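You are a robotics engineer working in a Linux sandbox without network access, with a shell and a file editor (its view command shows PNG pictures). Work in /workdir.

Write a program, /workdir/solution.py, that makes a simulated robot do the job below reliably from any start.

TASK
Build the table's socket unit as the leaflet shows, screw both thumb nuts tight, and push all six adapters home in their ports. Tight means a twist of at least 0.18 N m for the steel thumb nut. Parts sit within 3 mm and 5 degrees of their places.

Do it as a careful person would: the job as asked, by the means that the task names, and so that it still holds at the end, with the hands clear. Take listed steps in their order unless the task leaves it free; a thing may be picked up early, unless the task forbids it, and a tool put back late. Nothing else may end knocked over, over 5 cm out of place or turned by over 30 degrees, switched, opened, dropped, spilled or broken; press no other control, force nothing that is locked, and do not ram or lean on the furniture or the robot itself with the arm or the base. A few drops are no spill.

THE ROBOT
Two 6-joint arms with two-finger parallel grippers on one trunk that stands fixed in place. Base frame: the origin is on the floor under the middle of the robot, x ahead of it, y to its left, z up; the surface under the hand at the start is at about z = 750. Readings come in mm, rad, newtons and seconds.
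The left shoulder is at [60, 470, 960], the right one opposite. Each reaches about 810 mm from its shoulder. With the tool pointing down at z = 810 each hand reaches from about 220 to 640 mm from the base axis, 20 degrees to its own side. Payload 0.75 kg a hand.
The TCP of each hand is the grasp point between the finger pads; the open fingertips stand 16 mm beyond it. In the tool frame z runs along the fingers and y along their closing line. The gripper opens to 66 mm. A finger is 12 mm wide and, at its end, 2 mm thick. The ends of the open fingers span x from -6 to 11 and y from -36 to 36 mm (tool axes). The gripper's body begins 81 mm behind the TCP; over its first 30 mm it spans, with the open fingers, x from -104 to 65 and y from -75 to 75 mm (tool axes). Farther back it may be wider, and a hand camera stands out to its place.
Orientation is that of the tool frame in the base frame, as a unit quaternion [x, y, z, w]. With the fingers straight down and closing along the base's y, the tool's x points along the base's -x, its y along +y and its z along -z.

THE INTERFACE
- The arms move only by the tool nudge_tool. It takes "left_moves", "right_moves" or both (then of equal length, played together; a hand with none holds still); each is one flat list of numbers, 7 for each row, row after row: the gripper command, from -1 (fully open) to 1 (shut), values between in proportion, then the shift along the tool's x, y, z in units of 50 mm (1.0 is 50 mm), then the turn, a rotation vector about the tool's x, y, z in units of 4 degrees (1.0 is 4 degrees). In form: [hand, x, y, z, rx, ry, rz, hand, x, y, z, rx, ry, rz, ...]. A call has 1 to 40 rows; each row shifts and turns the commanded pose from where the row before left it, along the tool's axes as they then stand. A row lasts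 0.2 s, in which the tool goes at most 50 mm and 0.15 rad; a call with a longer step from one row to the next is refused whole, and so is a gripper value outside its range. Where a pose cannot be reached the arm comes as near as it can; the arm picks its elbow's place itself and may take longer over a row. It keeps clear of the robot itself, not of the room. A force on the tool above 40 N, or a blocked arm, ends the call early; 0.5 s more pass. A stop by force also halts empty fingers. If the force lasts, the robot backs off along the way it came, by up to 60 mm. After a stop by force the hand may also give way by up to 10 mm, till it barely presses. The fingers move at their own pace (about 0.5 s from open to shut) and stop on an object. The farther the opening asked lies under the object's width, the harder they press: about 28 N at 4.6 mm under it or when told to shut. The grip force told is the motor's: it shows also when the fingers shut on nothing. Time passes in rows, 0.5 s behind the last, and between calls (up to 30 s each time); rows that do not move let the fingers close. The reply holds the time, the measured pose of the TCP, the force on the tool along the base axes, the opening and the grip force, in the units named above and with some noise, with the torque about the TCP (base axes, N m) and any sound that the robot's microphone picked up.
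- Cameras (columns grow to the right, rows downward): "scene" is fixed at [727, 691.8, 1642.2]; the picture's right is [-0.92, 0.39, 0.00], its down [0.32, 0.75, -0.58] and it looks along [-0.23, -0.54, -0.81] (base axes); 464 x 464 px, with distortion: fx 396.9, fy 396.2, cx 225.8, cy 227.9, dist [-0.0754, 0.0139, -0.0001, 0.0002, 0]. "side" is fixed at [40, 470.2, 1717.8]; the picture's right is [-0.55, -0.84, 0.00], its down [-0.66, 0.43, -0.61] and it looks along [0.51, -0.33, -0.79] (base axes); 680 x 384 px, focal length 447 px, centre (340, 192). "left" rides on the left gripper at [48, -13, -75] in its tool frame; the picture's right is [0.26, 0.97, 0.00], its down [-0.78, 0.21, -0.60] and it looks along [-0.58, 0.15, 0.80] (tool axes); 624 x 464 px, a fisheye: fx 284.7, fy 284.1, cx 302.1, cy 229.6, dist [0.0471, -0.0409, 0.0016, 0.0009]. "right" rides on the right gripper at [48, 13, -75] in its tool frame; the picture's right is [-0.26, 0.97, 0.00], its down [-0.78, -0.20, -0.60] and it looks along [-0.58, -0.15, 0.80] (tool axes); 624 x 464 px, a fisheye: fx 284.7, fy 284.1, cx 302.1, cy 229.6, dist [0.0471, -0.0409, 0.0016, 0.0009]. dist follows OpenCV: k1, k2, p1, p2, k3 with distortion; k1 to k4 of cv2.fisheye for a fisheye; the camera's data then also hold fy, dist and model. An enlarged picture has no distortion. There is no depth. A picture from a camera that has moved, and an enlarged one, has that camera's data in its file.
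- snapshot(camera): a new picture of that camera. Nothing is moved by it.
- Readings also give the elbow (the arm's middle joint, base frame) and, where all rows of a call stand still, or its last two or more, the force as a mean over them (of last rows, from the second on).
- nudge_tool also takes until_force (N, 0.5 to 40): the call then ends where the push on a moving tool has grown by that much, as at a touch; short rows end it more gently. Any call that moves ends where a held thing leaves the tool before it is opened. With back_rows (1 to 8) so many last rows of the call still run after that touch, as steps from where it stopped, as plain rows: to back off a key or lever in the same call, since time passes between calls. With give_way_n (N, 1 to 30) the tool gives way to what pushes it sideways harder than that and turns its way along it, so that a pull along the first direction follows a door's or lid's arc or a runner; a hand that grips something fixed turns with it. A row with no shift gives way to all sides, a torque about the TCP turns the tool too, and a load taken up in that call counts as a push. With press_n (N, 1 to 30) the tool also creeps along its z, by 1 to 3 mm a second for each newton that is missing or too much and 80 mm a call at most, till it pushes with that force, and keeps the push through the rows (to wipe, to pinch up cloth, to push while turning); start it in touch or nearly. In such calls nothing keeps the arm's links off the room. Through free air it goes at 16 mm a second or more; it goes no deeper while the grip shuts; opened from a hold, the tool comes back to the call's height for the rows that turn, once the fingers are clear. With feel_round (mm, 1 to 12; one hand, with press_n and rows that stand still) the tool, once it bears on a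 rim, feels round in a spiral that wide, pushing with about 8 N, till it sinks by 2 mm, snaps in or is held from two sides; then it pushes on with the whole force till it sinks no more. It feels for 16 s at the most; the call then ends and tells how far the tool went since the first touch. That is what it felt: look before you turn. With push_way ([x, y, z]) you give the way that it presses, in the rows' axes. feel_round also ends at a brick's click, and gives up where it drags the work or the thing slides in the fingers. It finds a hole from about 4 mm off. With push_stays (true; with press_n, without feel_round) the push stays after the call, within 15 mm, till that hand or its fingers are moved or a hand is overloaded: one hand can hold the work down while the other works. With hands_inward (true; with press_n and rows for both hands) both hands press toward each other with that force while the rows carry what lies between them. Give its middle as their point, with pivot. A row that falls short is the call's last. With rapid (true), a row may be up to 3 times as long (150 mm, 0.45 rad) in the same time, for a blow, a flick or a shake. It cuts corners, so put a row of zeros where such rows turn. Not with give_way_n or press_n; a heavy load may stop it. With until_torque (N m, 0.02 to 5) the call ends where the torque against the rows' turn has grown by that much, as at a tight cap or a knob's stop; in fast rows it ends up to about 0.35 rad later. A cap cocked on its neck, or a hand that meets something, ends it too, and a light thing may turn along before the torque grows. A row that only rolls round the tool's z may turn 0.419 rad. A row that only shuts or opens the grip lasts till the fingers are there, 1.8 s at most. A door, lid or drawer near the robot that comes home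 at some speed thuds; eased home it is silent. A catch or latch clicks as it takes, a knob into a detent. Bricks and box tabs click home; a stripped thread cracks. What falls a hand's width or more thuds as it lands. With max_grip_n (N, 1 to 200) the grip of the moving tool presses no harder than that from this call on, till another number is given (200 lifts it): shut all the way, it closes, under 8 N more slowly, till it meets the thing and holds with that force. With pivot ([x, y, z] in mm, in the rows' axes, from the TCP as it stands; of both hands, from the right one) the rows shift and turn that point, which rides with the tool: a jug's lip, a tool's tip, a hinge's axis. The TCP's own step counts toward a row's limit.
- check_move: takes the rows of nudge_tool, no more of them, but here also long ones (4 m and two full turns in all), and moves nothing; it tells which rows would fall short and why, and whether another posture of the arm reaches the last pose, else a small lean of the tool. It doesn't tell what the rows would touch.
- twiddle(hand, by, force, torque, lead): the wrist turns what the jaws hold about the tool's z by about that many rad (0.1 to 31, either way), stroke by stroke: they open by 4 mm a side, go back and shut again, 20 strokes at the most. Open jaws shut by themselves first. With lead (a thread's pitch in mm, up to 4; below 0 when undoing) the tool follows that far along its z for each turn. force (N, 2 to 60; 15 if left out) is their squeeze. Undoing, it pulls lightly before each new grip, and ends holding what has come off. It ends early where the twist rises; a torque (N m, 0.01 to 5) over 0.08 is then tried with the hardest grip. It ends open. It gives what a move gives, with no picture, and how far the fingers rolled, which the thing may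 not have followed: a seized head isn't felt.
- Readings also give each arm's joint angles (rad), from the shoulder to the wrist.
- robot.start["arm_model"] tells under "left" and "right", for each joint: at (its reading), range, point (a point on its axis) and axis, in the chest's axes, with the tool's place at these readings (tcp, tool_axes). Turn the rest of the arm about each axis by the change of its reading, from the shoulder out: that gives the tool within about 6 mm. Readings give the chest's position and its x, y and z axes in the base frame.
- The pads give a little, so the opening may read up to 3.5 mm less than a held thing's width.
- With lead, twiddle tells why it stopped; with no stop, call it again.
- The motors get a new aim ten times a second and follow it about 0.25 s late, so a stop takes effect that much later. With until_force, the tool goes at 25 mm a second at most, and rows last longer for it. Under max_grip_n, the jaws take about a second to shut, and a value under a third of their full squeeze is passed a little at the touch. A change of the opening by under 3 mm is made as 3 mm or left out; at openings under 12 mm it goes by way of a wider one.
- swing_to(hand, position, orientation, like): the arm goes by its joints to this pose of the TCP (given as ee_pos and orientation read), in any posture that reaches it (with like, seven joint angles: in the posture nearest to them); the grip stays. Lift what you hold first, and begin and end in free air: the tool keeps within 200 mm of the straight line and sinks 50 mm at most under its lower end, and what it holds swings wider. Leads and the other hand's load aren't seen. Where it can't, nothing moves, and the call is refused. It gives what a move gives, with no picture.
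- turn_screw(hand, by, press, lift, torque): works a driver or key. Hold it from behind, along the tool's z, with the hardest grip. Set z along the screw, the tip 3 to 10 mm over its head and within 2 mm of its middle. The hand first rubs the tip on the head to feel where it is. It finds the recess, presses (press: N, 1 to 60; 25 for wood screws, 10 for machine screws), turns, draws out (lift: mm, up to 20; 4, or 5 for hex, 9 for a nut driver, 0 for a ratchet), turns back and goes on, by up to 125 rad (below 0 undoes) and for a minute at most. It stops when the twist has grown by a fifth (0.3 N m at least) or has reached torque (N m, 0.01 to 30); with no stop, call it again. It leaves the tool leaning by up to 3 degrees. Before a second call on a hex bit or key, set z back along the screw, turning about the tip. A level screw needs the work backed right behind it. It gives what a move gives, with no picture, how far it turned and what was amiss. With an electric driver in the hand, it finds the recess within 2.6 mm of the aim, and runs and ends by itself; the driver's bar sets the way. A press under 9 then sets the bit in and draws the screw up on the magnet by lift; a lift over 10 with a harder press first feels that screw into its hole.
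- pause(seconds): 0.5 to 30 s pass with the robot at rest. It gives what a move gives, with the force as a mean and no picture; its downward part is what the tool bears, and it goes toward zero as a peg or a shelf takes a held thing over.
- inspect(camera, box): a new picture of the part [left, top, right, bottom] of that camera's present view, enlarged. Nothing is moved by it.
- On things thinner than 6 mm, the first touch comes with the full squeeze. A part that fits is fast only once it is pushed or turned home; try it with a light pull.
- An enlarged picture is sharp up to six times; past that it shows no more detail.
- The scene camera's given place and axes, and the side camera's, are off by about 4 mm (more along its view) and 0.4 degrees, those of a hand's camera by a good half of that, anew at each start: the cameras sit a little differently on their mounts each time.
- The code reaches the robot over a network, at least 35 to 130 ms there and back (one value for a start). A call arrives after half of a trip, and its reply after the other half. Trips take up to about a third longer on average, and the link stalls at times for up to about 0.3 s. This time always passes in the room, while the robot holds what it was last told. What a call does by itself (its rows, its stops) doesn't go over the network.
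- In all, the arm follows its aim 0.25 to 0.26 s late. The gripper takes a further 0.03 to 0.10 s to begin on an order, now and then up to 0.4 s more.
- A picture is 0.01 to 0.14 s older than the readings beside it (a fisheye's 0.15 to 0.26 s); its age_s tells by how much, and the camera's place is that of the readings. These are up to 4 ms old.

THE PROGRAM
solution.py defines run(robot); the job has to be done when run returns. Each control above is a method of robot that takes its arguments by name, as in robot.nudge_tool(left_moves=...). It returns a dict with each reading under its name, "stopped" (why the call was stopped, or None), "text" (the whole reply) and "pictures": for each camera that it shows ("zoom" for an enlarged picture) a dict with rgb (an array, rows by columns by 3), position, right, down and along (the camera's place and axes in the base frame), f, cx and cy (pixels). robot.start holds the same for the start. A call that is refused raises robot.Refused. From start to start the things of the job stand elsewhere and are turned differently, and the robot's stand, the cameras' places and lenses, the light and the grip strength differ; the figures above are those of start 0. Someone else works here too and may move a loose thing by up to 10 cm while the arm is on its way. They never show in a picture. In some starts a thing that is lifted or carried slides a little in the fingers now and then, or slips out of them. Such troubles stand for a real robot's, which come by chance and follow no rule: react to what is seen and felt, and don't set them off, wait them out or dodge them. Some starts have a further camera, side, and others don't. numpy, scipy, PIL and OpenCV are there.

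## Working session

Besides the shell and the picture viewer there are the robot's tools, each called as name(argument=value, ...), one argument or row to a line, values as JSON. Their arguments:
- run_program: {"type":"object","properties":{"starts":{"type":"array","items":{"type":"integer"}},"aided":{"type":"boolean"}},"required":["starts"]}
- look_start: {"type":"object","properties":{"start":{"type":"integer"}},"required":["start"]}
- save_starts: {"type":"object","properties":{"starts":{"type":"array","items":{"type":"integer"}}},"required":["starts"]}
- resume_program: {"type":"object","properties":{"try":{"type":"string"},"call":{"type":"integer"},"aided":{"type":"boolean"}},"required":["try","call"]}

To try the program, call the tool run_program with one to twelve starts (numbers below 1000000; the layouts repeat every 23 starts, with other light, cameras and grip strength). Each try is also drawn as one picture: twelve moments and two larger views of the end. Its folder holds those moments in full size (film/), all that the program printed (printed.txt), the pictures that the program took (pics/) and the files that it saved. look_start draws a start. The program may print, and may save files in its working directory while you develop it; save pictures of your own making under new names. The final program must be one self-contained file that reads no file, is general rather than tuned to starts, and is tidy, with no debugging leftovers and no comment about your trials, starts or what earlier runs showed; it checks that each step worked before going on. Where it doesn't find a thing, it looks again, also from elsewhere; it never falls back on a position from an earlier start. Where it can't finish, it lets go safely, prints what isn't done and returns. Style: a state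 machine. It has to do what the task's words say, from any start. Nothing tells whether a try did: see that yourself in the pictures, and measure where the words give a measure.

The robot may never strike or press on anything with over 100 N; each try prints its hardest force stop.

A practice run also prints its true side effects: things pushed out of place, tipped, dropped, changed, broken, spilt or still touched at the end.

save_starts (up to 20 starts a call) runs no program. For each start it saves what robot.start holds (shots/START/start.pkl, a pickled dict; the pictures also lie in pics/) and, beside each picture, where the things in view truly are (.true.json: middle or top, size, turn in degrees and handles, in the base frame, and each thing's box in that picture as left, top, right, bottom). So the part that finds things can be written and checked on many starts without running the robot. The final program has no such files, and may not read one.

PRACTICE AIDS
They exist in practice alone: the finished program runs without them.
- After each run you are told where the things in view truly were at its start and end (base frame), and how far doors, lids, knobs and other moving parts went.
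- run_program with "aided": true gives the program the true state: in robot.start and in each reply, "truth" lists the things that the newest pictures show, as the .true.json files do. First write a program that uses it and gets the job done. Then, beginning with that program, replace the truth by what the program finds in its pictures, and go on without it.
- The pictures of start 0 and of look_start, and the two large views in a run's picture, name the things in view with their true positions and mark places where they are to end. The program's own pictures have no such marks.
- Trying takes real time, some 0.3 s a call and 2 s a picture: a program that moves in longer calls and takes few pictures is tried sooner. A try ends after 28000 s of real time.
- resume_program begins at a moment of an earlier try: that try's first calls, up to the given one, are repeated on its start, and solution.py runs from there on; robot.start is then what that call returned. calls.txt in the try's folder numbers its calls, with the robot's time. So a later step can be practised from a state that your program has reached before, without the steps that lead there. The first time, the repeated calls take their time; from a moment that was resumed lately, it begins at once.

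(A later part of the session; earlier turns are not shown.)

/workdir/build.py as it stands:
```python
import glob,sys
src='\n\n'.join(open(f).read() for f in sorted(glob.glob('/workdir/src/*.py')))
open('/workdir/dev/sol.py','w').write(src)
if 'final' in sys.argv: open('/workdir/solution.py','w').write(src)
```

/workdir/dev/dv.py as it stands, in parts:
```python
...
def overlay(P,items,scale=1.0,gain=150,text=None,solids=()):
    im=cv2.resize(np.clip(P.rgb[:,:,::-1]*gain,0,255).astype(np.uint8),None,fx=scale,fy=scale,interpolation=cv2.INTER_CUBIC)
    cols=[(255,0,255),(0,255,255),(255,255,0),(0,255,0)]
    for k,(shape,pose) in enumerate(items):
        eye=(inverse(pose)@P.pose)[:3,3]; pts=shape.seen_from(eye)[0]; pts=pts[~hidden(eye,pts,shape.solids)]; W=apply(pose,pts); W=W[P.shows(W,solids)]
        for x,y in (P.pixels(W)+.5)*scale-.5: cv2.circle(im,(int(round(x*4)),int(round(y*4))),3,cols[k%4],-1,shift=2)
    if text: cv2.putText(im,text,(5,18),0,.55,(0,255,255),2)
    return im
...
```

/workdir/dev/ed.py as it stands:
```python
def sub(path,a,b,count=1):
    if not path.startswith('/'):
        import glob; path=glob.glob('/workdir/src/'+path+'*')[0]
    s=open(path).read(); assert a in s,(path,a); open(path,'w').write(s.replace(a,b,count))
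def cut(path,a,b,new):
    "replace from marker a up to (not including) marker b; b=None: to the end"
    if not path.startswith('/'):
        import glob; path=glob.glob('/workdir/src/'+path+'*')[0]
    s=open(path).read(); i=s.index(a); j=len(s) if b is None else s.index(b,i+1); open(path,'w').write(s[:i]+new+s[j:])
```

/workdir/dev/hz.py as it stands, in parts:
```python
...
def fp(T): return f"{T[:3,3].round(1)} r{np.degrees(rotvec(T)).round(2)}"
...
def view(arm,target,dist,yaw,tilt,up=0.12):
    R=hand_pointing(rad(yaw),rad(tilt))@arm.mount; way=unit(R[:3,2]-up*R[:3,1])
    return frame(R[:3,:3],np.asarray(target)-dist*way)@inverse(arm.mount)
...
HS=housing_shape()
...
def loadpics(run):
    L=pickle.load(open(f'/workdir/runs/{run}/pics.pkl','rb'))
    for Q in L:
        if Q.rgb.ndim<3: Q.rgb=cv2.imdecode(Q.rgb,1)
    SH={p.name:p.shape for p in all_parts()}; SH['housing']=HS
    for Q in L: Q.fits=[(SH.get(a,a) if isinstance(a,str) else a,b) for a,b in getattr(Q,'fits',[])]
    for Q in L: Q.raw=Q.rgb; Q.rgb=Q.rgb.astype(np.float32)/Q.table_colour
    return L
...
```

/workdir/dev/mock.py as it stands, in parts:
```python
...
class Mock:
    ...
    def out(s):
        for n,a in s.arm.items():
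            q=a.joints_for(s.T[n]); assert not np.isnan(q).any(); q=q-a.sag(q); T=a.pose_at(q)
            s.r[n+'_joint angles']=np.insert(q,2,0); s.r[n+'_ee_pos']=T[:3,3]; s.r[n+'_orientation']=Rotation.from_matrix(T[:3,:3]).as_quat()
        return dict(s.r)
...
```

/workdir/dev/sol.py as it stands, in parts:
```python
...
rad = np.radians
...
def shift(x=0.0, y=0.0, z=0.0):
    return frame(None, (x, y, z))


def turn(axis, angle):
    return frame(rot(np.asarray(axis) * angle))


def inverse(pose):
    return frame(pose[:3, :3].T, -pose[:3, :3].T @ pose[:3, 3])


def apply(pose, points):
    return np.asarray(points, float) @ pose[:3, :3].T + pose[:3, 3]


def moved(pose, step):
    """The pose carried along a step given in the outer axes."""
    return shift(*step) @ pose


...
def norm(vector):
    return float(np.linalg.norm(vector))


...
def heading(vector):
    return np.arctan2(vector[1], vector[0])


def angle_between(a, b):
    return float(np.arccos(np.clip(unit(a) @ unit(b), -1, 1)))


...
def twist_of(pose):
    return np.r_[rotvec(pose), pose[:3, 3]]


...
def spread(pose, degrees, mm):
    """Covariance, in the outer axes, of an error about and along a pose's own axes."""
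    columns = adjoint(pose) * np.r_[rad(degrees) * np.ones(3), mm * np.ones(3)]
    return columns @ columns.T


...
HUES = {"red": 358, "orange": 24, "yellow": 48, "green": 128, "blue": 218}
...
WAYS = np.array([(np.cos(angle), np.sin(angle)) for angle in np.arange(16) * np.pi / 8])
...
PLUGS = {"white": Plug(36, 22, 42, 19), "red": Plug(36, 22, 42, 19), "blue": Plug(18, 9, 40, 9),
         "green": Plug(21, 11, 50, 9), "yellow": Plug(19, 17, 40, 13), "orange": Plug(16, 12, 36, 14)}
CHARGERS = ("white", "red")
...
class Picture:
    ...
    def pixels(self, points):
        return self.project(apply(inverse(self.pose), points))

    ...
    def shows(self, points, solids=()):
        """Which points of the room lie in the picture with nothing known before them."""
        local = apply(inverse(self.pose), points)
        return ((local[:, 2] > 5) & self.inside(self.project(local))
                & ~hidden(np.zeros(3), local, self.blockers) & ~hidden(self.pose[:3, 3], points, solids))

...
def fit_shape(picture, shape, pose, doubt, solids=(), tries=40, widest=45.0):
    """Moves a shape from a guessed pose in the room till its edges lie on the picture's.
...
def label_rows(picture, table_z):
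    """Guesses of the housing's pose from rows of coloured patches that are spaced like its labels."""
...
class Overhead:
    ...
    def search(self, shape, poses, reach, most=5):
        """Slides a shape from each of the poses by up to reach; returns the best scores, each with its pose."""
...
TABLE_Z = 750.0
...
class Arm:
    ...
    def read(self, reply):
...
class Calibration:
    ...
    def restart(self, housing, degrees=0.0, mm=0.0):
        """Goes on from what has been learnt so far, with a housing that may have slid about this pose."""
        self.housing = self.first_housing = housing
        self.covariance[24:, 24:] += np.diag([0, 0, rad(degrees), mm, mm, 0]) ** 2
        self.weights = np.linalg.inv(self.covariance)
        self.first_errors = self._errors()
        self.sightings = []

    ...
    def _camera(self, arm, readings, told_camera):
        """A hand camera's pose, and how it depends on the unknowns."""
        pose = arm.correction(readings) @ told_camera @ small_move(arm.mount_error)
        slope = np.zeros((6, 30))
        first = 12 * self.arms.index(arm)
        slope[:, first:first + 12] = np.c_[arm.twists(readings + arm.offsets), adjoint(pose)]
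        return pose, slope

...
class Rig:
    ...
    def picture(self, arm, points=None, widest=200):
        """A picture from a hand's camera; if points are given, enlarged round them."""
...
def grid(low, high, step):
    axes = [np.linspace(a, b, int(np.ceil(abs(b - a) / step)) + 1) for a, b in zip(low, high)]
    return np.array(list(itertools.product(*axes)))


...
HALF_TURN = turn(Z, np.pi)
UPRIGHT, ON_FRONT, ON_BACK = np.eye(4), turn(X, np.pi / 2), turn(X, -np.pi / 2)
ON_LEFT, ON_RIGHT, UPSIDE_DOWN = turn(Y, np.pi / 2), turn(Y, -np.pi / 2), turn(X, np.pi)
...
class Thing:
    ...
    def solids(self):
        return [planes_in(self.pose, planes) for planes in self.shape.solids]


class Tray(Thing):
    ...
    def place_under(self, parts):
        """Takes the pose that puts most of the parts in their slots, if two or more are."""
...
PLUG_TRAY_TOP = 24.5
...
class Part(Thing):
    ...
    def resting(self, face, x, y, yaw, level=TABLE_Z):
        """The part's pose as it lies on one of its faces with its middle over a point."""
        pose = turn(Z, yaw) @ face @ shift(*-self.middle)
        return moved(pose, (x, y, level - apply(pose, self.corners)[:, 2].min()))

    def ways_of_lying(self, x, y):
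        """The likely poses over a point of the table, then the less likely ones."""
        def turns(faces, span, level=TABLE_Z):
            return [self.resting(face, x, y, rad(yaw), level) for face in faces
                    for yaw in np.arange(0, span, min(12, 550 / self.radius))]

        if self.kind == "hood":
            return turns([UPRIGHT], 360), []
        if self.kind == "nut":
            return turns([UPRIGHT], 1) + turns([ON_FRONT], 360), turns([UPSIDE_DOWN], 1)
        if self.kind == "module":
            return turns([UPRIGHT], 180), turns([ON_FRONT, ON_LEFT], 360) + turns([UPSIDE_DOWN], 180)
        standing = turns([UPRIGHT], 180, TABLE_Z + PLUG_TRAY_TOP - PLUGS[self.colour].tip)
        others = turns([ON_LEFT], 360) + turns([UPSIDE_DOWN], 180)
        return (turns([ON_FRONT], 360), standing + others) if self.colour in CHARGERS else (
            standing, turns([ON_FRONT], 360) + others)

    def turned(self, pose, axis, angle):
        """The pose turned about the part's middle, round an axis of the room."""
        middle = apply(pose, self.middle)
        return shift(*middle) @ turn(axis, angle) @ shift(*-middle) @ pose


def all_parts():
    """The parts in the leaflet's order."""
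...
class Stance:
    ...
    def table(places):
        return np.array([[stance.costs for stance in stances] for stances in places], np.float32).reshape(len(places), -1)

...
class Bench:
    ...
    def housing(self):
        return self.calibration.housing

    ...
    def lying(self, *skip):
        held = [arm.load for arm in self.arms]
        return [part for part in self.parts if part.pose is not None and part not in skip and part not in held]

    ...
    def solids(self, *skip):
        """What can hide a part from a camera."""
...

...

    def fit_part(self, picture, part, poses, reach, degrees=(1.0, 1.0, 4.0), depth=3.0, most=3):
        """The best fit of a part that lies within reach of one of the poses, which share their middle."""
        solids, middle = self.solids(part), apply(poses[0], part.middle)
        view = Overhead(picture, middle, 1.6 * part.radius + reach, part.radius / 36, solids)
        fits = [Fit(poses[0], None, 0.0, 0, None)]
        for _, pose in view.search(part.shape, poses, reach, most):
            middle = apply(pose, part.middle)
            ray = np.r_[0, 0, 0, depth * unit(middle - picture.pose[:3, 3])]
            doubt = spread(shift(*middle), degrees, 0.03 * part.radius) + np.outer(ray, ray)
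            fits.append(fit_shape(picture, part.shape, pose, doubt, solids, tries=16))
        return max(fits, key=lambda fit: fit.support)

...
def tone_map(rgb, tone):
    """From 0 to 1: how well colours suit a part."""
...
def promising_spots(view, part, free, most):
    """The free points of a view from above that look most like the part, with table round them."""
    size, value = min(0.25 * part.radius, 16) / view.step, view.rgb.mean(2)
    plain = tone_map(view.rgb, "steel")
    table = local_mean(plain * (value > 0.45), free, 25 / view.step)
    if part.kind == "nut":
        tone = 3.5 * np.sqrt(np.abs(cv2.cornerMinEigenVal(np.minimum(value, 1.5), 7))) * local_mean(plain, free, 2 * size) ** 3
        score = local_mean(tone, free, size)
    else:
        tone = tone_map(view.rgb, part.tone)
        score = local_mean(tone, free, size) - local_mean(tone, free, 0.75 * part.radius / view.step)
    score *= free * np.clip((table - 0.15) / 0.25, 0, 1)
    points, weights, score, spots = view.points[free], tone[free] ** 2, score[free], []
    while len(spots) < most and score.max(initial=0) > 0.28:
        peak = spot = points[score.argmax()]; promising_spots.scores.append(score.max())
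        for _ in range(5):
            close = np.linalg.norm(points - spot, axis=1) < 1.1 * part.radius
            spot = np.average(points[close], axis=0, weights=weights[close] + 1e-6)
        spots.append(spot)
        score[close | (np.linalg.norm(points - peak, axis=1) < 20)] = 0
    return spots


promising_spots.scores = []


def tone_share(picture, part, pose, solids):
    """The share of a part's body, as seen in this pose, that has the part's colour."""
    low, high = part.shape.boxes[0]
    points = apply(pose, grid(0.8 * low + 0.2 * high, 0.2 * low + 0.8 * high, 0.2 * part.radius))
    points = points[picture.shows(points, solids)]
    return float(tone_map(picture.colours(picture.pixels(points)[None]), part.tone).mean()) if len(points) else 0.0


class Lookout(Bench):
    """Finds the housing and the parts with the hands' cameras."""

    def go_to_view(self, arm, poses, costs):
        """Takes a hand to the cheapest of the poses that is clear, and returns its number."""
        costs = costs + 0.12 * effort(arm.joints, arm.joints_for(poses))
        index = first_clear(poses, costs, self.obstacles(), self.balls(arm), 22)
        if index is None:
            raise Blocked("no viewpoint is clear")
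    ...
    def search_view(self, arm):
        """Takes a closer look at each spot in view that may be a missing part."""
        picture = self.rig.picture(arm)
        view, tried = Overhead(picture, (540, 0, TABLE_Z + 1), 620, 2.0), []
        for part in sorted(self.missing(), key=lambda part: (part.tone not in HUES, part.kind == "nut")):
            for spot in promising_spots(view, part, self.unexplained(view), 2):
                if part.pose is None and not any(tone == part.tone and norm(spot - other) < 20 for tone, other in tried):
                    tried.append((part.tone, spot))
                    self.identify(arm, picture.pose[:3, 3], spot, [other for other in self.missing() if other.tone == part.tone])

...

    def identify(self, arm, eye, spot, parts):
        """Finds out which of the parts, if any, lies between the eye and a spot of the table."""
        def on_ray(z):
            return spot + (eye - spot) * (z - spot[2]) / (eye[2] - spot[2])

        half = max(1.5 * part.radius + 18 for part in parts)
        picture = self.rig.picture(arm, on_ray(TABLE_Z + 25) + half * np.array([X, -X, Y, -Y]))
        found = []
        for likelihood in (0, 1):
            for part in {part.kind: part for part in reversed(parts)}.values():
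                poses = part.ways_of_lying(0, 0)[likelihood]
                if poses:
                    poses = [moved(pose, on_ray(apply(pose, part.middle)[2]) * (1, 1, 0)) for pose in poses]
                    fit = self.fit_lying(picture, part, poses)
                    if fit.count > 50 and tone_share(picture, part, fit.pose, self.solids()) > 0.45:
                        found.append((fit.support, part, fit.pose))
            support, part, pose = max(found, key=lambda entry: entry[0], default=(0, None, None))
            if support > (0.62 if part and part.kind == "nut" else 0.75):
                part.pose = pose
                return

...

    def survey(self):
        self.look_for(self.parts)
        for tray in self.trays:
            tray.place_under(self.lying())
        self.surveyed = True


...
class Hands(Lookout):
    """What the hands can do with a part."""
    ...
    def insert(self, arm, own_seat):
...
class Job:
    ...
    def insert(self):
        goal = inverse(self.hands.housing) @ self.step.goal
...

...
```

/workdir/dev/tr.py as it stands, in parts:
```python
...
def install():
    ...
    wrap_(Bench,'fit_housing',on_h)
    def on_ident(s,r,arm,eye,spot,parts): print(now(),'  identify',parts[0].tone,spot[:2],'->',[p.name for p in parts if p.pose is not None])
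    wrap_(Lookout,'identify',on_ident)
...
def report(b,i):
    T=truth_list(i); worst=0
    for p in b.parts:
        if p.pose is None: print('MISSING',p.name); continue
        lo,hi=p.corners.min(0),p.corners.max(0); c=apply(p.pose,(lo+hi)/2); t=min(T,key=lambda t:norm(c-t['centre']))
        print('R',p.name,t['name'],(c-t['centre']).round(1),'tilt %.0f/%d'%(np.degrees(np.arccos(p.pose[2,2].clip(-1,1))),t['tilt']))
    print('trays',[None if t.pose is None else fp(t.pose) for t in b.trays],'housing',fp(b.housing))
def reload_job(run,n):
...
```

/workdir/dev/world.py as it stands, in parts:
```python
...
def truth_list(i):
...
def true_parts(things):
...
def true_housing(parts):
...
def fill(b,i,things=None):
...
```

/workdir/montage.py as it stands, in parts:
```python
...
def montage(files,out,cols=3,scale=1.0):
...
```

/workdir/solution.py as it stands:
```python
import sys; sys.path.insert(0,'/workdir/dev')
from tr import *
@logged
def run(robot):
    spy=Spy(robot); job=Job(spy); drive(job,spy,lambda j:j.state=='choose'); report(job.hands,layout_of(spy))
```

View /workdir/v/m.png

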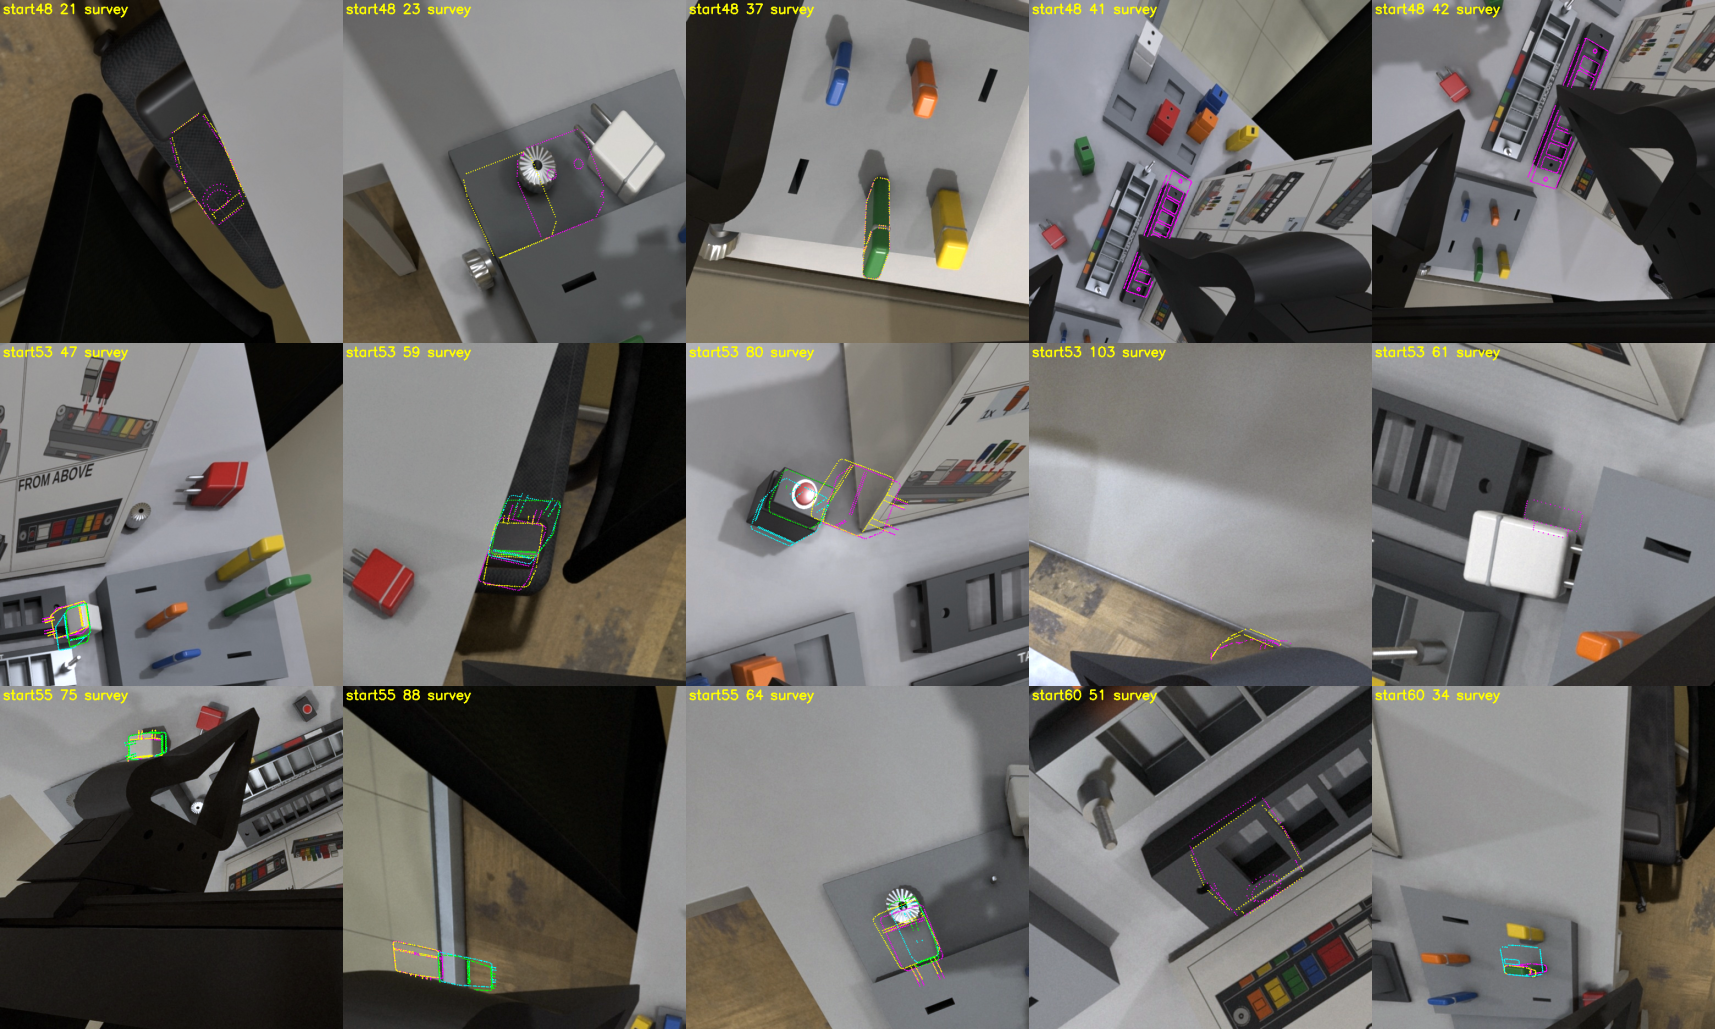

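```bash
cd /workdir/dev && python3 - <<'E'
from ed import *
cut('75','def tone_share','class Lookout','''def looks_like(picture, part, pose, solids):
    """Whether most of a part in this pose would be in view, and the picture has its colour there."""
    low, high = part.shape.boxes[0]
    points = apply(pose, grid(0.8 * low + 0.2 * high, 0.2 * low + 0.8 * high, 0.2 * part.radius))
    shown = picture.shows(points, solids)
    colours = picture.colours(picture.pixels(points)[None])[0]
    return shown.mean() > 0.55 and tone_map(colours[shown] * (1.2 if part.tone == "white" else 1), part.tone).mean() > 0.45


def enough_support(part):
    """The share of its edges that has to be found before a part counts as recognised."""
    return 0.7 if part.tone in HUES else 0.66 if part.kind == "nut" else 0.85


''')
cut('75','    def identify(self','    def survey','''    def identify(self, arm, spot, parts):
        """Finds out which of the parts, if any, lies between the camera and a spot of the table."""
        middle = toward(spot, (arm.tool @ arm.mount)[:3, 3], TABLE_Z + 25)
        half = max(1.5 * part.radius + 18 for part in parts)
        part, fit = self.recognise(self.rig.picture(arm, middle + half * np.array([X, -X, Y, -Y])), spot, parts)
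        if part is not None:
            part.pose = fit.pose

    def recognise(self, picture, spot, parts):
        """The part that fits best over a spot, with its fit. The likelier ways of lying are tried first."""
        best = (0.0, None, None)
        for rank in range(3):
            for part in {part.kind: part for part in reversed(parts)}.values():
                poses = [moved(pose, toward(spot, picture.pose[:3, 3], apply(pose, part.middle)[2]) * (1, 1, 0))
                         for pose in part.ways_of_lying()[rank]]
                if poses:
                    fit = self.fit_lying(picture, part, poses, leaning=rank == 1)
                    margin = fit.support - enough_support(part) - 0.03 * rank
                    if margin > best[0] and fit.count > 25 and looks_like(picture, part, fit.pose, self.solids()):
                        best = (margin, part, fit)
            if best[2] is not None and (best[2].support > 0.88 or best[1].kind != "plug"):
                break
        return best[1:]

    def fit_lying(self, picture, part, poses, leaning):
        reach, degrees = 0.6 * part.radius + 10, (7.0, 7.0, 4.0) if leaning else (0.7, 0.7, 4.0)
        fit = self.fit_part(picture, part, poses, reach, degrees, 6.0, 5)
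        if part.kind == "hood" and fit.support > 0.5:
            fit = self.fit_part(picture, part, [fit.pose, fit.pose @ HALF_TURN], reach, degrees, 6.0, fine=True)
        return fit

''')
sub('75','self.identify(arm, picture.pose[:3, 3], spot,','self.identify(arm, spot,')
sub('70','''depth=3.0, most=3):''','''depth=3.0, most=3, fine=False):''')
sub('70','part.radius / 36, solids)','part.radius / (80 if fine else 36), solids)')
sub('10','def angle_between','''def toward(point, eye, z):
    """Where the way from a point to an eye has the height z."""
    return point + (eye - point) * (z - point[2]) / (eye[2] - point[2])


def angle_between''')
cut('55','    def ways_of_lying','    def turned','''    def ways_of_lying(self):
        """Poses over the room's origin: the usual ones, those that lean on something, and those after a fall."""
        def turns(faces, span, level=TABLE_Z):
            return [self.resting(face, 0, 0, rad(yaw), level) for face in faces
                    for yaw in np.arange(0, span, min(12, 550 / self.radius))]

        if self.kind == "hood":
            return turns([UPRIGHT], 360), [], []
        if self.kind == "nut":
            return turns([UPRIGHT], 1) + turns([ON_FRONT], 360), [], turns([UPSIDE_DOWN], 1)
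        if self.kind == "module":
            return turns([UPRIGHT], 180), [], turns([ON_FRONT, ON_LEFT], 360) + turns([UPSIDE_DOWN], 180)
        flat, fallen = turns([ON_FRONT], 360), turns([ON_LEFT], 360) + turns([UPSIDE_DOWN], 180)
        standing = turns([UPRIGHT], 180, TABLE_Z + PLUG_TRAY_TOP - PLUGS[self.colour].tip)
        leaning = turns([turn(axis, rad(angle)) @ ON_FRONT for axis in (X, Y) for angle in (-28, -12, 12, 28)], 360)
        return (flat + standing, leaning, fallen) if self.colour in CHARGERS else (standing, [], flat + fallen)

''')
sub('/workdir/dev/tr.py','def on_ident(s,r,arm,eye,spot,parts)','def on_ident(s,r,arm,spot,parts)')
E
cd ..; python3 build.py; cd dev
cat > u7.py <<'E'
"recognition offline on kept zooms"
from tr import *
from mock import Mock
import re
from dv import overlay
from montage import montage
bad=[]
for run in sys.argv[2:]:
    lay=int(run.split('start')[1])%23; b=Hands(Mock(lay)); fill(b,lay); L=loadpics(run); truth={p:p.pose for p in b.parts}; T=truth_list(lay); out=[]; t0=time.time()
    for t in b.trays: t.pose=None
    for l in open(f'/workdir/runs/{run}/log.txt'):
        m=re.search(r'#(\d+) ',l)
        if m: k=int(m[1])
        m=re.search(r"identify (\w+) \[\s*(\S+)\s+(\S+?)\s*\]",l)
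        if not m or not re.search(sys.argv[1],m[1]): continue
        P=L[k]; spot=np.array([float(m[2]),float(m[3]),751]); parts=[p for p in b.parts if p.tone==m[1]]
        for p in b.parts: p.pose=None
        d=min(norm(toward(spot,P.pose[:3,3],apply(truth[p],p.middle)[2])-apply(truth[p],p.middle)) for p in b.parts if p.tone==m[1] or (m[1] in('red','white') and p.colour in('red','white')))
        near=d<0.6*parts[0].radius+10
        p,f=b.recognise(P,spot,parts)
        if p is None:
            if near: out.append(f'MISS {m[1]}#{k}'); bad.append(overlay(P,[],text=f'{run} {k} miss {m[1]}'))
            continue
        lo,hi=p.corners.min(0),p.corners.max(0); c=apply(f.pose,(lo+hi)/2); t=min(T,key=lambda t:norm(c-t['centre'])); e=c-t['centre']; tilt=np.degrees(np.arccos(f.pose[2,2].clip(-1,1)))
        wrong=norm(e)>13 or abs(tilt-t['tilt'])>5 or (p.kind=='module')!=('module' in t['name'])
        out.append(f"{'BAD ' if wrong else ''}{p.colour[:3]}{p.kind[0].upper()} {f.support:.2f} {norm(e[:2]):.0f},{e[2]:.0f}"+(f" t{tilt:.0f}/{t['tilt']}#{k}" if wrong or t['tilt']%90 else ''))
        if wrong: bad.append(overlay(P,[(p.shape,f.pose)],text=f'{run} {k}'))
    print(run,'%.0fs'%(time.time()-t0),*out,sep='; ',flush=True)
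pickle.dump(bad,open(f'/tmp/bad_{sys.argv[2]}.pkl','wb'))
E
export OMP_NUM_THREADS=1 OPENBLAS_NUM_THREADS=1; (python3 u7.py . 024_start53 024_start48 024_start55 > /tmp/a.txt & python3 u7.py . 024_start56 024_start60 024_start66 > /tmp/b.txt; wait); cat /tmp/a.txt /tmp/b.txt
cat > bad.py <<'E'
import pickle,glob,sys,os; sys.path.insert(0,'/workdir')
from montage import montage
b=[x for f in sorted(glob.glob('/tmp/bad_*.pkl')) for x in pickle.load(open(f,'rb'))]; [os.remove(f) for f in glob.glob('/tmp/bad_*.pkl')]
print(len(b)); montage(b[:15],'/workdir/v/m.png',5,0.55)
E
python3 bad.py
```

```text
024_start53; 47s; redM 0.84 8,2; bluM 0.82 8,1; greM 0.96 10,3; yelM 0.84 8,1; oraM 0.80 8,-1; whiM 0.97 9,1; bluP 0.89 5,0; greP 0.73 6,0; yelP 0.85 5,2; oraP 0.85 6,-0; greH 0.98 7,-0; whiP 0.95 6,0 t59/59#47; rigN 0.91 5,1; redP 0.93 5,-3; blaM 0.98 8,-1
024_start48; 12s; redP 0.90 5,-3; bluP 0.92 3,-3; greP 0.82 3,-2; oraP 0.90 2,-4; whiP 0.90 3,-3; rigN 0.78 6,-8; rigN 0.85 1,10; BAD redM 0.82 18,-12 t1/0#31; greM 0.77 2,3; yelP 0.90 4,-2; yelP 0.89 4,-2; MISS green#36; MISS green#37; greH 0.92 1,0; greH 0.95 1,0; bluM 0.90 2,3; yelM 0.75 2,1; whiM 0.98 2,3
024_start55; 37s; redM 0.83 6,4; bluM 0.77 7,4; greM 0.89 6,4; yelM 0.81 8,5; BAD oraM 0.79 6,6 t180/0#15; whiM 0.95 7,3; MISS grey#29; redP 0.91 8,-1; bluP 0.87 9,-2; greP 0.70 10,-2; yelP 0.86 10,-1; oraP 0.78 9,-3; rigN 0.77 6,-7; BAD rigN 0.83 11,-7 t0/0#66; greP 0.87 11,-1; blaM 0.96 12,2; whiP 0.99 7,-0 t110/109#75; bluP 0.95 12,-3; whiP 0.96 6,-1 t109/109#98
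024_start56; 25s; bluP 0.84 5,-3; MISS green#13; oraP 0.77 4,-2; whiP 0.91 5,2 t81/81#23; greH 0.98 4,-1; rigN 0.74 6,-6; rigN 0.93 5,2; redP 0.89 5,0 t102/103#31; bluP 0.86 4,-1; greP 0.99 5,-2; redM 0.95 5,3; bluM 0.80 4,4; greM 0.92 5,1; yelM 0.85 4,3; oraM 0.78 5,-0; whiM 0.98 5,1; blaM 0.92 5,2; BAD yelM 0.78 72,-2 t180/0#73; greP 0.84 5,-0; yelP 0.85 6,0
024_start60; 25s; BAD redM 0.98 17,3 t1/0#11; BAD bluP 0.80 13,-2 t1/0#12; MISS green#13; BAD oraP 0.86 14,-3 t0/0#17; BAD redP 0.87 13,-1 t90/90#20; BAD whiP 0.90 14,-4 t89/90#24; BAD greH 0.95 15,-0 t1/0#29; rigN 0.75 11,-7; BAD rigN 0.79 16,4 t0/0#31; bluP 0.93 12,-1; greP 0.71 13,1; BAD greH 0.97 18,-0 t0/0#53; BAD bluM 0.73 13,5 t1/0#55; BAD greM 0.94 19,-14 t3/0#56; BAD yelM 0.79 13,2 t1/0#58; BAD oraM 0.74 13,-3 t0/0#59; BAD whiM 0.95 13,1 t1/0#62; BAD yelP 0.80 15,3 t0/0#79
024_start66; 31s; BAD redP 0.81 16,24 t2/0#11; bluM 0.78 2,1; greM 0.78 4,0; yelM 0.78 3,1; oraM 0.89 1,1; whiM 0.97 3,3; blaM 0.91 5,0; greH 0.89 3,0; greH 0.89 3,-0; whiP 0.93 5,-3; rigN 0.82 4,3; redP 0.92 3,-4 t70/71#50; bluP 0.80 1,-2; MISS green#52; oraP 0.77 1,-3; rigN 0.80 3,-9; greP 0.84 3,-3; greH 0.92 3,-1; MISS blue#81; bluP 0.92 2,-3; yelP 0.75 3,1
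26
```

View /workdir/v/m.png

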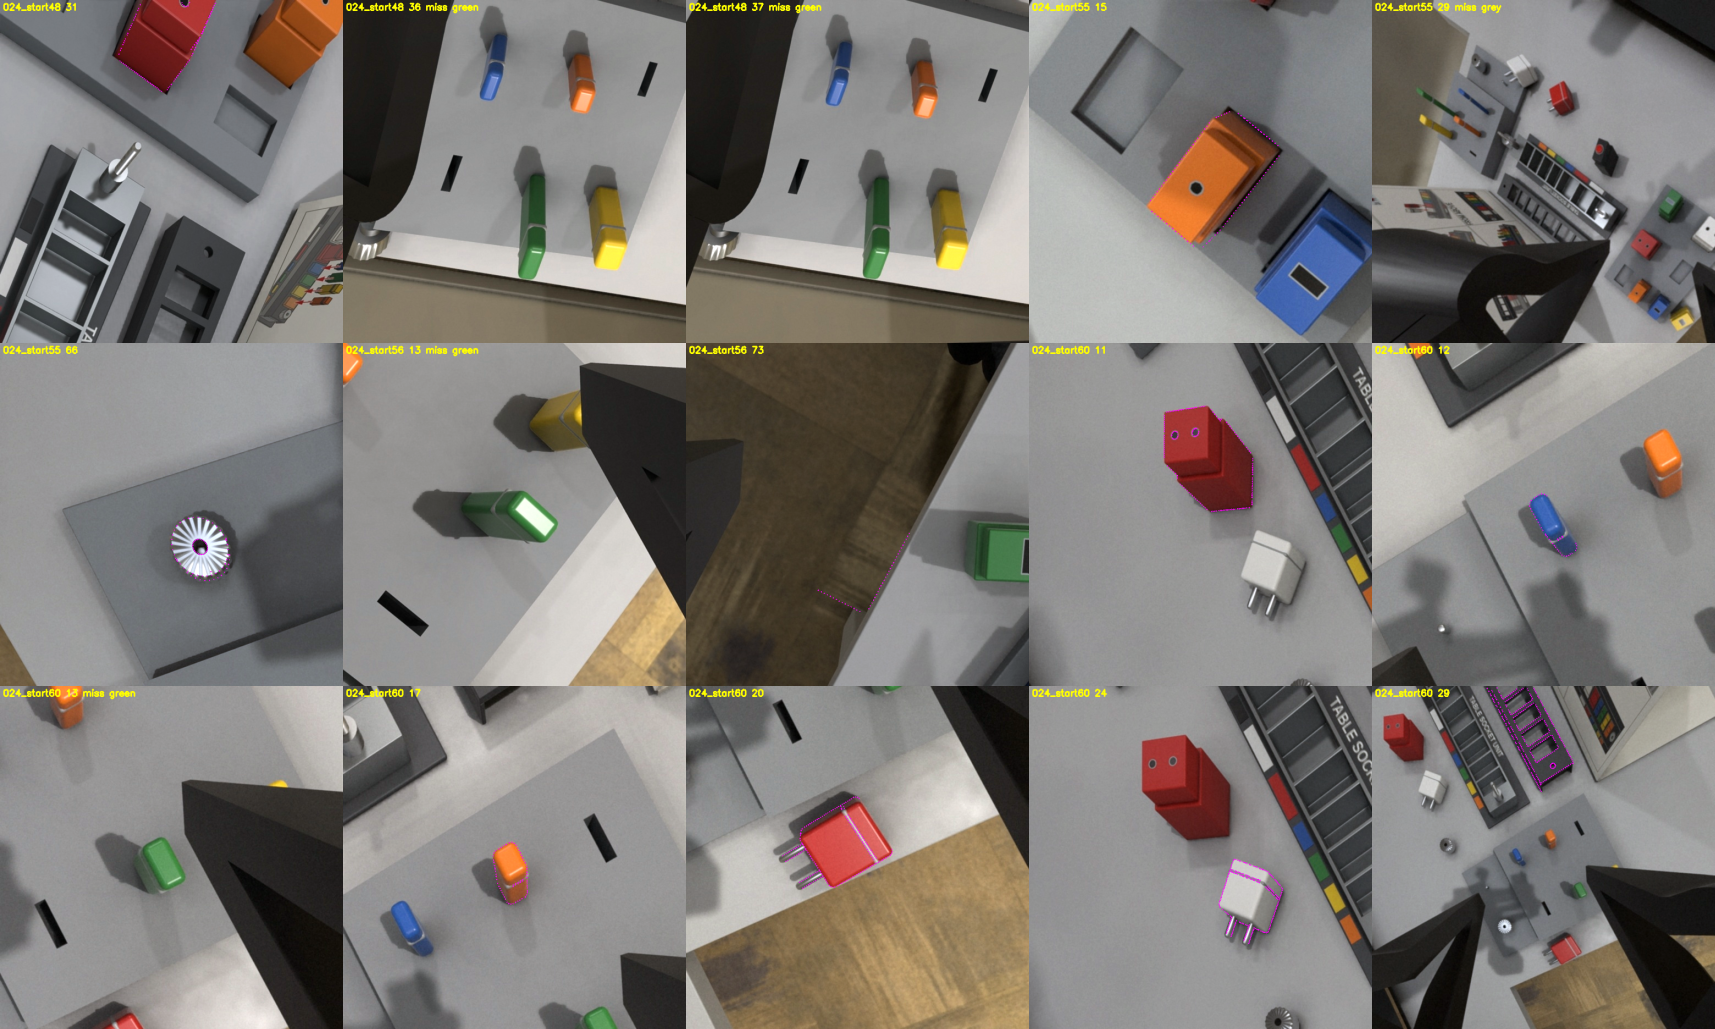

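```bash
cd /workdir/dev && cat > u8.py <<'E'
from tr import *
from mock import Mock
for run in sys.argv[1:]:
    lay=int(run.split('start')[1])%23; b=Hands(Mock(lay)); H=true_housing(true_parts(truth_list(lay))); L=[P for P in loadpics(run) if P.tag.startswith('calib')]; C=b.calibration
    C.restart(H@shift(0,20,0))
    for P in L:
        arm=b.rig.left if P.arm.name=='left' else b.rig.right; arm.told_mount=P.arm.told_mount; f=fit_shape(P,HS,P.fits[0][1],spread(H,1,3)) if P.fits else None
        if f is None:
            g=label_rows(P,750)[0]; f=fit_shape(P,HS,g,spread(g,(5,5,4),(8,8,25)))
        P.arm=arm; C.add(P,f)
    print(run,'H err',fp(inverse(H)@C.housing),'sd',np.sqrt(np.diag(C.covariance))[27:29],np.degrees(np.sqrt(C.covariance[26,26])).round(2))
    for a,k in zip(b.arms,(0,12)): print('   ',np.degrees(a.offsets),a.mount_error[3:],'sd',np.degrees(np.sqrt(np.diag(C.covariance))[k:k+6]))
    res=[]
    for arm,rd,tc,seen,inf in C.sightings:
        cam,_=C._camera(arm,rd,tc); m=twist_of(inverse(cam)@C.housing@inverse(seen)); res.append(m@inf@m)
    print('    chi2',np.round(res,1))
E
python3 u8.py 024_start48 024_start53 024_start55 024_start56 024_start60 024_start66
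```

```text
024_start48 H err [ 0.9 -0.8  0. ] r[-0.    0.   -0.56] sd [0.69 0.69] 0.12
    [ 1.75  0.21 -0.04 -4.04 -0.65  3.71] [ 0.93 -1.47  3.31] sd [0.07 0.14 0.22 0.08 0.1  0.33]
    [-0.78  0.18 -0.07  1.47  1.11  1.18] [ 2.14 -1.15 -4.2 ] sd [0.07 0.19 0.29 0.08 0.13 0.32]
    chi2 [   1.8 1579.7    1.5    2.5    1.4    2.8   23.     1.2   14.7    1.4]
024_start53 H err [ 1.6  5.6 -0. ] r[-0.   -0.   -0.27] sd [0.77 0.64] 0.11
    [ 1.63  0.39 -0.5  -4.   -2.03 -0.97] [-1.29  1.2  -7.11] sd [0.07 0.16 0.23 0.07 0.1  0.33]
    [ 0.35  0.06  0.01 -1.56 -1.25  0.8 ] [-0.38 -0.84 -2.11] sd [0.07 0.14 0.18 0.07 0.08 0.32]
    chi2 [ 2.2  3.1  0.7  5.1  2.2  0.3  0.8 27.6  2.4  2.1]
024_start55 H err [ 8.2 -1.3  0.1] r[ 0.    0.02 -0.42] sd [0.75 0.57] 0.1
    [-0.58  0.07 -0.85  3.61  0.01  1.02] [-0.16 -0.38  1.42] sd [0.06 0.15 0.23 0.08 0.11 0.32]
    [-0.77  0.17 -0.07 -0.4   1.81  0.98] [ 0.58  1.36 -1.51] sd [0.08 0.13 0.16 0.07 0.08 0.32]
    chi2 [17.6 13.5 24.9  6.7  4.9  2.5  8.6  6.2  4.8 11.8]
024_start56 H err [3.  3.7 0. ] r[-0.01  0.   -0.08] sd [0.79 0.64] 0.1
    [-0.28  0.08 -0.16  1.21 -1.3  -0.6 ] [-1.52  0.64  1.03] sd [0.07 0.14 0.21 0.06 0.1  0.32]
    [-0.76  0.18 -0.36  1.11  0.09  3.96] [-2.43  0.42  1.02] sd [0.07 0.14 0.23 0.06 0.11 0.32]
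    chi2 [3.2 2.8 0.5 3.  0.3 1.4 1.  7.6 2.1 3.6]
024_start60 H err [-2.9 15.1  0. ] r[ 0.   -0.01  0.06] sd [0.85 0.75] 0.12
    [-1.01 -0.01  0.25  1.29 -3.74 -2.09] [ 4.25  1.57 -4.2 ] sd [0.08 0.15 0.22 0.08 0.09 0.33]
    [-1.58  0.62 -1.33  4.33 -2.42  1.52] [-0.48 -0.88 -1.97] sd [0.08 0.21 0.29 0.08 0.11 0.33]
    chi2 [ 1.2  1.3  4.  14.9  1.6  9.1  2.4  2.7  0.6  3.2]
024_start66 H err [ 1.8  1.8 -0. ] r[-0.   -0.01 -0.65] sd [0.79 0.65] 0.1
    [-0.17 -0.1   0.52  0.66 -1.62  1.49] [ 3.76 -0.77  0.59] sd [0.07 0.15 0.22 0.06 0.09 0.32]
    [-0.97 -0.12  0.13  1.51  0.52  1.85] [-0.97 -0.63  2.93] sd [0.08 0.14 0.18 0.07 0.08 0.32]
    chi2 [3.6 1.4 0.7 3.1 0.7 1.3 1.8 6.7 5.9 0.5]
```

```bash
cd /workdir/dev && cat > u9.py <<'E'
from tr import *
SH={p.name:p for p in all_parts()}
for run in sys.argv[1:]:
    lay=int(run.split('start')[1])%23; T=truth_list(lay); L=pickle.load(open(f'/workdir/runs/{run}/pics.pkl','rb')); import re; print(run)
    for l in open(f'/workdir/runs/{run}/log.txt'):
        m=re.search(r'#(\d+) (\w+ \w+) sup ([\d.]+) n (\d+)',l)
        if m and float(m[3])>0.87 and int(m[4])>100:
            P=L[int(m[1])]; p=SH[m[2]]; pose=[b for a,b in P.fits if a==m[2]][-1]; lo,hi=p.corners.min(0),p.corners.max(0); c=apply(pose,(lo+hi)/2); t=min(T,key=lambda t:norm(c-t['centre']))
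            if norm(c-t['centre'])<25: print('  ',P.arm.name[0],P.pose[:3,3].round(),t['centre'],(c-t['centre']).round(1),'yaw %.1f'%((np.degrees(heading(pose[:3,0]))-t['yaw']+90)%180-90))
E
python3 u9.py 024_start60 024_start55 024_start53; python3 - <<'E'
import pickle,numpy as np
for s in (0,14,9,7,23):
    st=pickle.load(open(f'/workdir/shots/{s}/start.pkl','rb')); m=st['arm_model']
    print(s,st['chest position'],[ (j['point']) for j in m['left']['joints']][:1] if 'joints' in m['left'] else str(m['left'])[:300])
E
```

```text
024_start60
   r [ 581. -249. 1052.] [458.0, 159.0, 771.0] [16.  -4.6  2.5] yaw -0.4
   r [ 580. -250. 1053.] [538.0, -324.0, 761.0] [13.1 -1.3 -0.8] yaw -0.3
   r [ 580. -250. 1053.] [538.0, -324.0, 761.0] [13.1 -1.3 -0.8] yaw -0.3
   r [ 580. -250. 1053.] [455.0, 53.0, 761.0] [13.9  2.8 -3.6] yaw 0.2
   r [ 348.   56. 1054.] [665.0, 100.0, 760.0] [18.2  2.7  0. ] yaw -0.0
   l [ 675.  414. 1070.] [650.0, 460.0, 776.0] [13.2  2.2 -8.2] yaw 0.0
   l [ 675.  414. 1070.] [736.0, 392.0, 771.0] [ 18.6   2.7 -14.8] yaw -0.5
   l [ 675.  414. 1070.] [470.0, 445.0, 776.0] [13.1  2.4  0.6] yaw 0.3
   r [ 579. -400. 1078.] [655.0, -245.0, 788.0] [15.3  0.8  1.1] yaw -0.1
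   r [ 579. -400. 1078.] [655.0, -245.0, 788.0] [15.3  0.8  1.1] yaw -0.1
024_start55
   l [ 503.  228. 1057.] [420.0, 150.0, 776.0] [ 1.7 -5.9  3.5] yaw -0.4
   l [ 503.  228. 1057.] [587.0, 315.0, 771.0] [ 1.5 -7.8  5.1] yaw 0.3
   l [ 503.  228. 1057.] [600.0, 205.0, 776.0] [ 1.1 -7.2  3.9] yaw -0.2
   l [ 504.  228. 1057.] [420.0, 245.0, 776.0] [ 1.8 -6.6  2.5] yaw -0.1
   r [ 477. -454. 1067.] [377.0, -211.0, 761.0] [-5.7 -5.8 -0.9] yaw -1.1
   r [ 616. -373. 1054.] [550.0, -454.0, 795.0] [-5.8 -9.6 -1.4] yaw -0.9
   r [ 616. -373. 1054.] [419.0, -31.0, 772.0] [ -1.3 -11.6   2.2] yaw -0.8
   l [ 290.  -27. 1065.] [381.0, -322.0, 770.0] [-3.3 -5.6 -1.3] yaw -0.6
024_start53
   l [ 533.  334. 1058.] [510.0, 255.0, 776.0] [8.7 0.9 5.1] yaw -0.1
   l [ 533.  334. 1058.] [600.0, 360.0, 776.0] [ 7.8 -1.2 -0.4] yaw -0.0
   l [ 533.  334. 1058.] [370.0, 68.0, 771.0] [9.4 2.1 3.1] yaw 0.2
   l [ 533.  334. 1058.] [723.0, 390.0, 771.0] [ 6.7 -2.   1.5] yaw -0.7
   l [ 533.  334. 1058.] [600.0, 305.0, 776.0] [ 7.6 -1.1  0.4] yaw -0.1
   l [ 534.  334. 1058.] [420.0, 345.0, 776.0] [ 8.9 -1.1  1. ] yaw 0.1
   l [ 444.  -21. 1039.] [605.0, -345.0, 788.0] [ 4.2 -4.4  1. ] yaw 0.7
   l [ 444.  -21. 1040.] [610.0, -1.0, 760.0] [ 6.7 -1.6 -0.2] yaw -0.8
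   r [ 626. -438. 1050.] [744.0, -365.0, 761.0] [ 4.2 -2.  -3. ] yaw -0.9
   l [ 642.  338. 1047.] [724.0, 253.0, 772.0] [ 7.7 -1.3 -1.3] yaw -0.3
0 [0.0, 0.1, 960.0] {'at': [1.04458, 0.1665, 0.0, 1.30428, 0.00052, 1.68529, 1.03987], 'range': [[-3.05433, 3.05433], [-1.81514, 1.22173], [0.0, 0.0], [0.03491, 3.10669], [-3.05433, 3.05433], [-1.8326, 2.19911], [-3.05433, 3.05433]], 'point': [[60.0, 470.0, -48.0], [60.0, 470.0, 0.0], [60.0, 470.0, 0.0], [114.5, 376.2,
14 [-0.0, 0.1, 959.9] {'at': [0.71611, 0.15551, 0.00017, 1.4275, 0.00035, 1.57499, 0.71332], 'range': [[-3.05433, 3.05433], [-1.81514, 1.22173], [0.0, 0.0], [0.03491, 3.10669], [-3.05433, 3.05433], [-1.8326, 2.19911], [-3.05433, 3.05433]], 'point': [[60.0, 470.0, -48.0], [60.0, 470.0, 0.0], [60.0, 470.0, 0.0], [139.4, 40
9 [-0.1, 0.2, 960.0] {'at': [0.96342, 0.54943, 0.0, 1.00688, -0.00105, 1.60396, 0.95766], 'range': [[-3.05433, 3.05433], [-1.81514, 1.22173], [0.0, 0.0], [0.03491, 3.10669], [-3.05433, 3.05433], [-1.8326, 2.19911], [-3.05433, 3.05433]], 'point': [[60.0, 470.0, -48.0], [60.0, 470.0, 0.0], [60.0, 470.0, 0.0], [178.4, 299.
7 [0.1, 0.2, 960.0] {'at': [0.92747, 0.38101, 0.0, 1.20306, -0.00052, 1.57341, 0.92328], 'range': [[-3.05433, 3.05433], [-1.81514, 1.22173], [0.0, 0.0], [0.03491, 3.10669], [-3.05433, 3.05433], [-1.8326, 2.19911], [-3.05433, 3.05433]], 'point': [[60.0, 470.0, -48.1], [60.0, 470.0, 0.0], [60.0, 470.0, 0.0], [160.1, 336.
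23 [0.0, -0.1, 960.0] {'at': [0.90687, 0.28414, 0.00017, 1.298, 0.00035, 1.57446, 0.90216], 'range': [[-3.05433, 3.05433], [-1.81514, 1.22173], [0.0, 0.0], [0.03491, 3.10669], [-3.05433, 3.05433], [-1.8326, 2.19911], [-3.05433, 3.05433]], 'point': [[60.0, 470.0, -48.0], [60.0, 470.0, 0.0], [60.0, 470.0, 0.0], [147.1, 358
```

```bash
cd /workdir/dev && python3 - <<'E'
from ed import *
cut('75','def looks_like','def enough_support','''def looks_like(picture, part, pose, solids):
    """Whether most of a part in this pose would be in view, and the picture has its colour there but not round it."""
    def share(points):
        shown = picture.shows(points, solids)
        colours = picture.colours(picture.pixels(points)[None])[0] * (1.2 if part.tone == "white" else 1)
        return shown.mean(), (tone_map(colours, part.tone) * shown).sum() / max(shown.sum(), 1)

    low, high = part.shape.boxes[0]
    shown, inside = share(apply(pose, grid(0.8 * low + 0.2 * high, 0.2 * low + 0.8 * high, 0.2 * part.radius)))
    _, outside = share(apply(pose, part.middle) + 1.2 * part.radius * np.c_[WAYS, np.zeros(len(WAYS))])
    return shown > 0.55 and inside > 0.45 and (part.tone not in HUES or outside < 0.25)


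''')
sub('75','return 0.7 if part.tone in HUES','return 0.64 if part.tone in HUES')
sub('75','fit.support - enough_support(part) - 0.03 * rank','fit.support - enough_support(part) - 0.04 * rank')
sub('75','reach, degrees, 6.0, 5)','reach, degrees, 4.0, 5)')
sub('75','reach, degrees, 6.0, fine','reach, degrees, 4.0, fine')
sub('75','''    score *= free * np.clip((table - 0.15) / 0.25, 0, 1)
''','''    whole = cv2.erode(view.seen.astype(np.uint8), np.ones((13, 13), np.uint8))
    score *= whole * np.clip((table - 0.15) / 0.25, 0, 1)
''')
sub('75','; promising_spots.scores.append(score.max())','')
sub('75','promising_spots.scores = []\n\n\n','')
sub('75','''key=lambda part: (part.tone not in HUES, part.kind == "nut"))''','''key=lambda part: (part.tone not in HUES, part.kind != "hood", part.kind == "nut"))''')
sub('75','''        for tray in self.trays:
            tray.place_under(self.lying())
''','''        for tray in self.trays:
            tray.place_under(self.lying())
''')
s=open('tr.py').read()
s=s.replace("""        print('R',p.name,t['name'],(c-t['centre']).round(1),'tilt %.0f/%d'%(np.degrees(np.arccos(p.pose[2,2].clip(-1,1))),t['tilt']))
""","""        E.append((p,t,c-t['centre'],np.degrees(np.arccos(p.pose[2,2].clip(-1,1)))))
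    m=np.median([e[2] for e in E],0); print('R shift',m.round(1),'odd:',*[f"{p.name}={t['name']} {(e-m).round()} t{tl:.0f}/{t['tilt']};" for p,t,e,tl in E if norm(e-m)>6 or abs(tl-t['tilt'])>4 or (p.kind=='module')!=('module' in t['name'])])
""").replace("worst=0","E=[]").replace("print('MISSING'","print('R MISSING'").replace("print('trays',","print('trays',")
open('tr.py','w').write(s)
E
cd ..; python3 build.py
```

```text
(no output)
```

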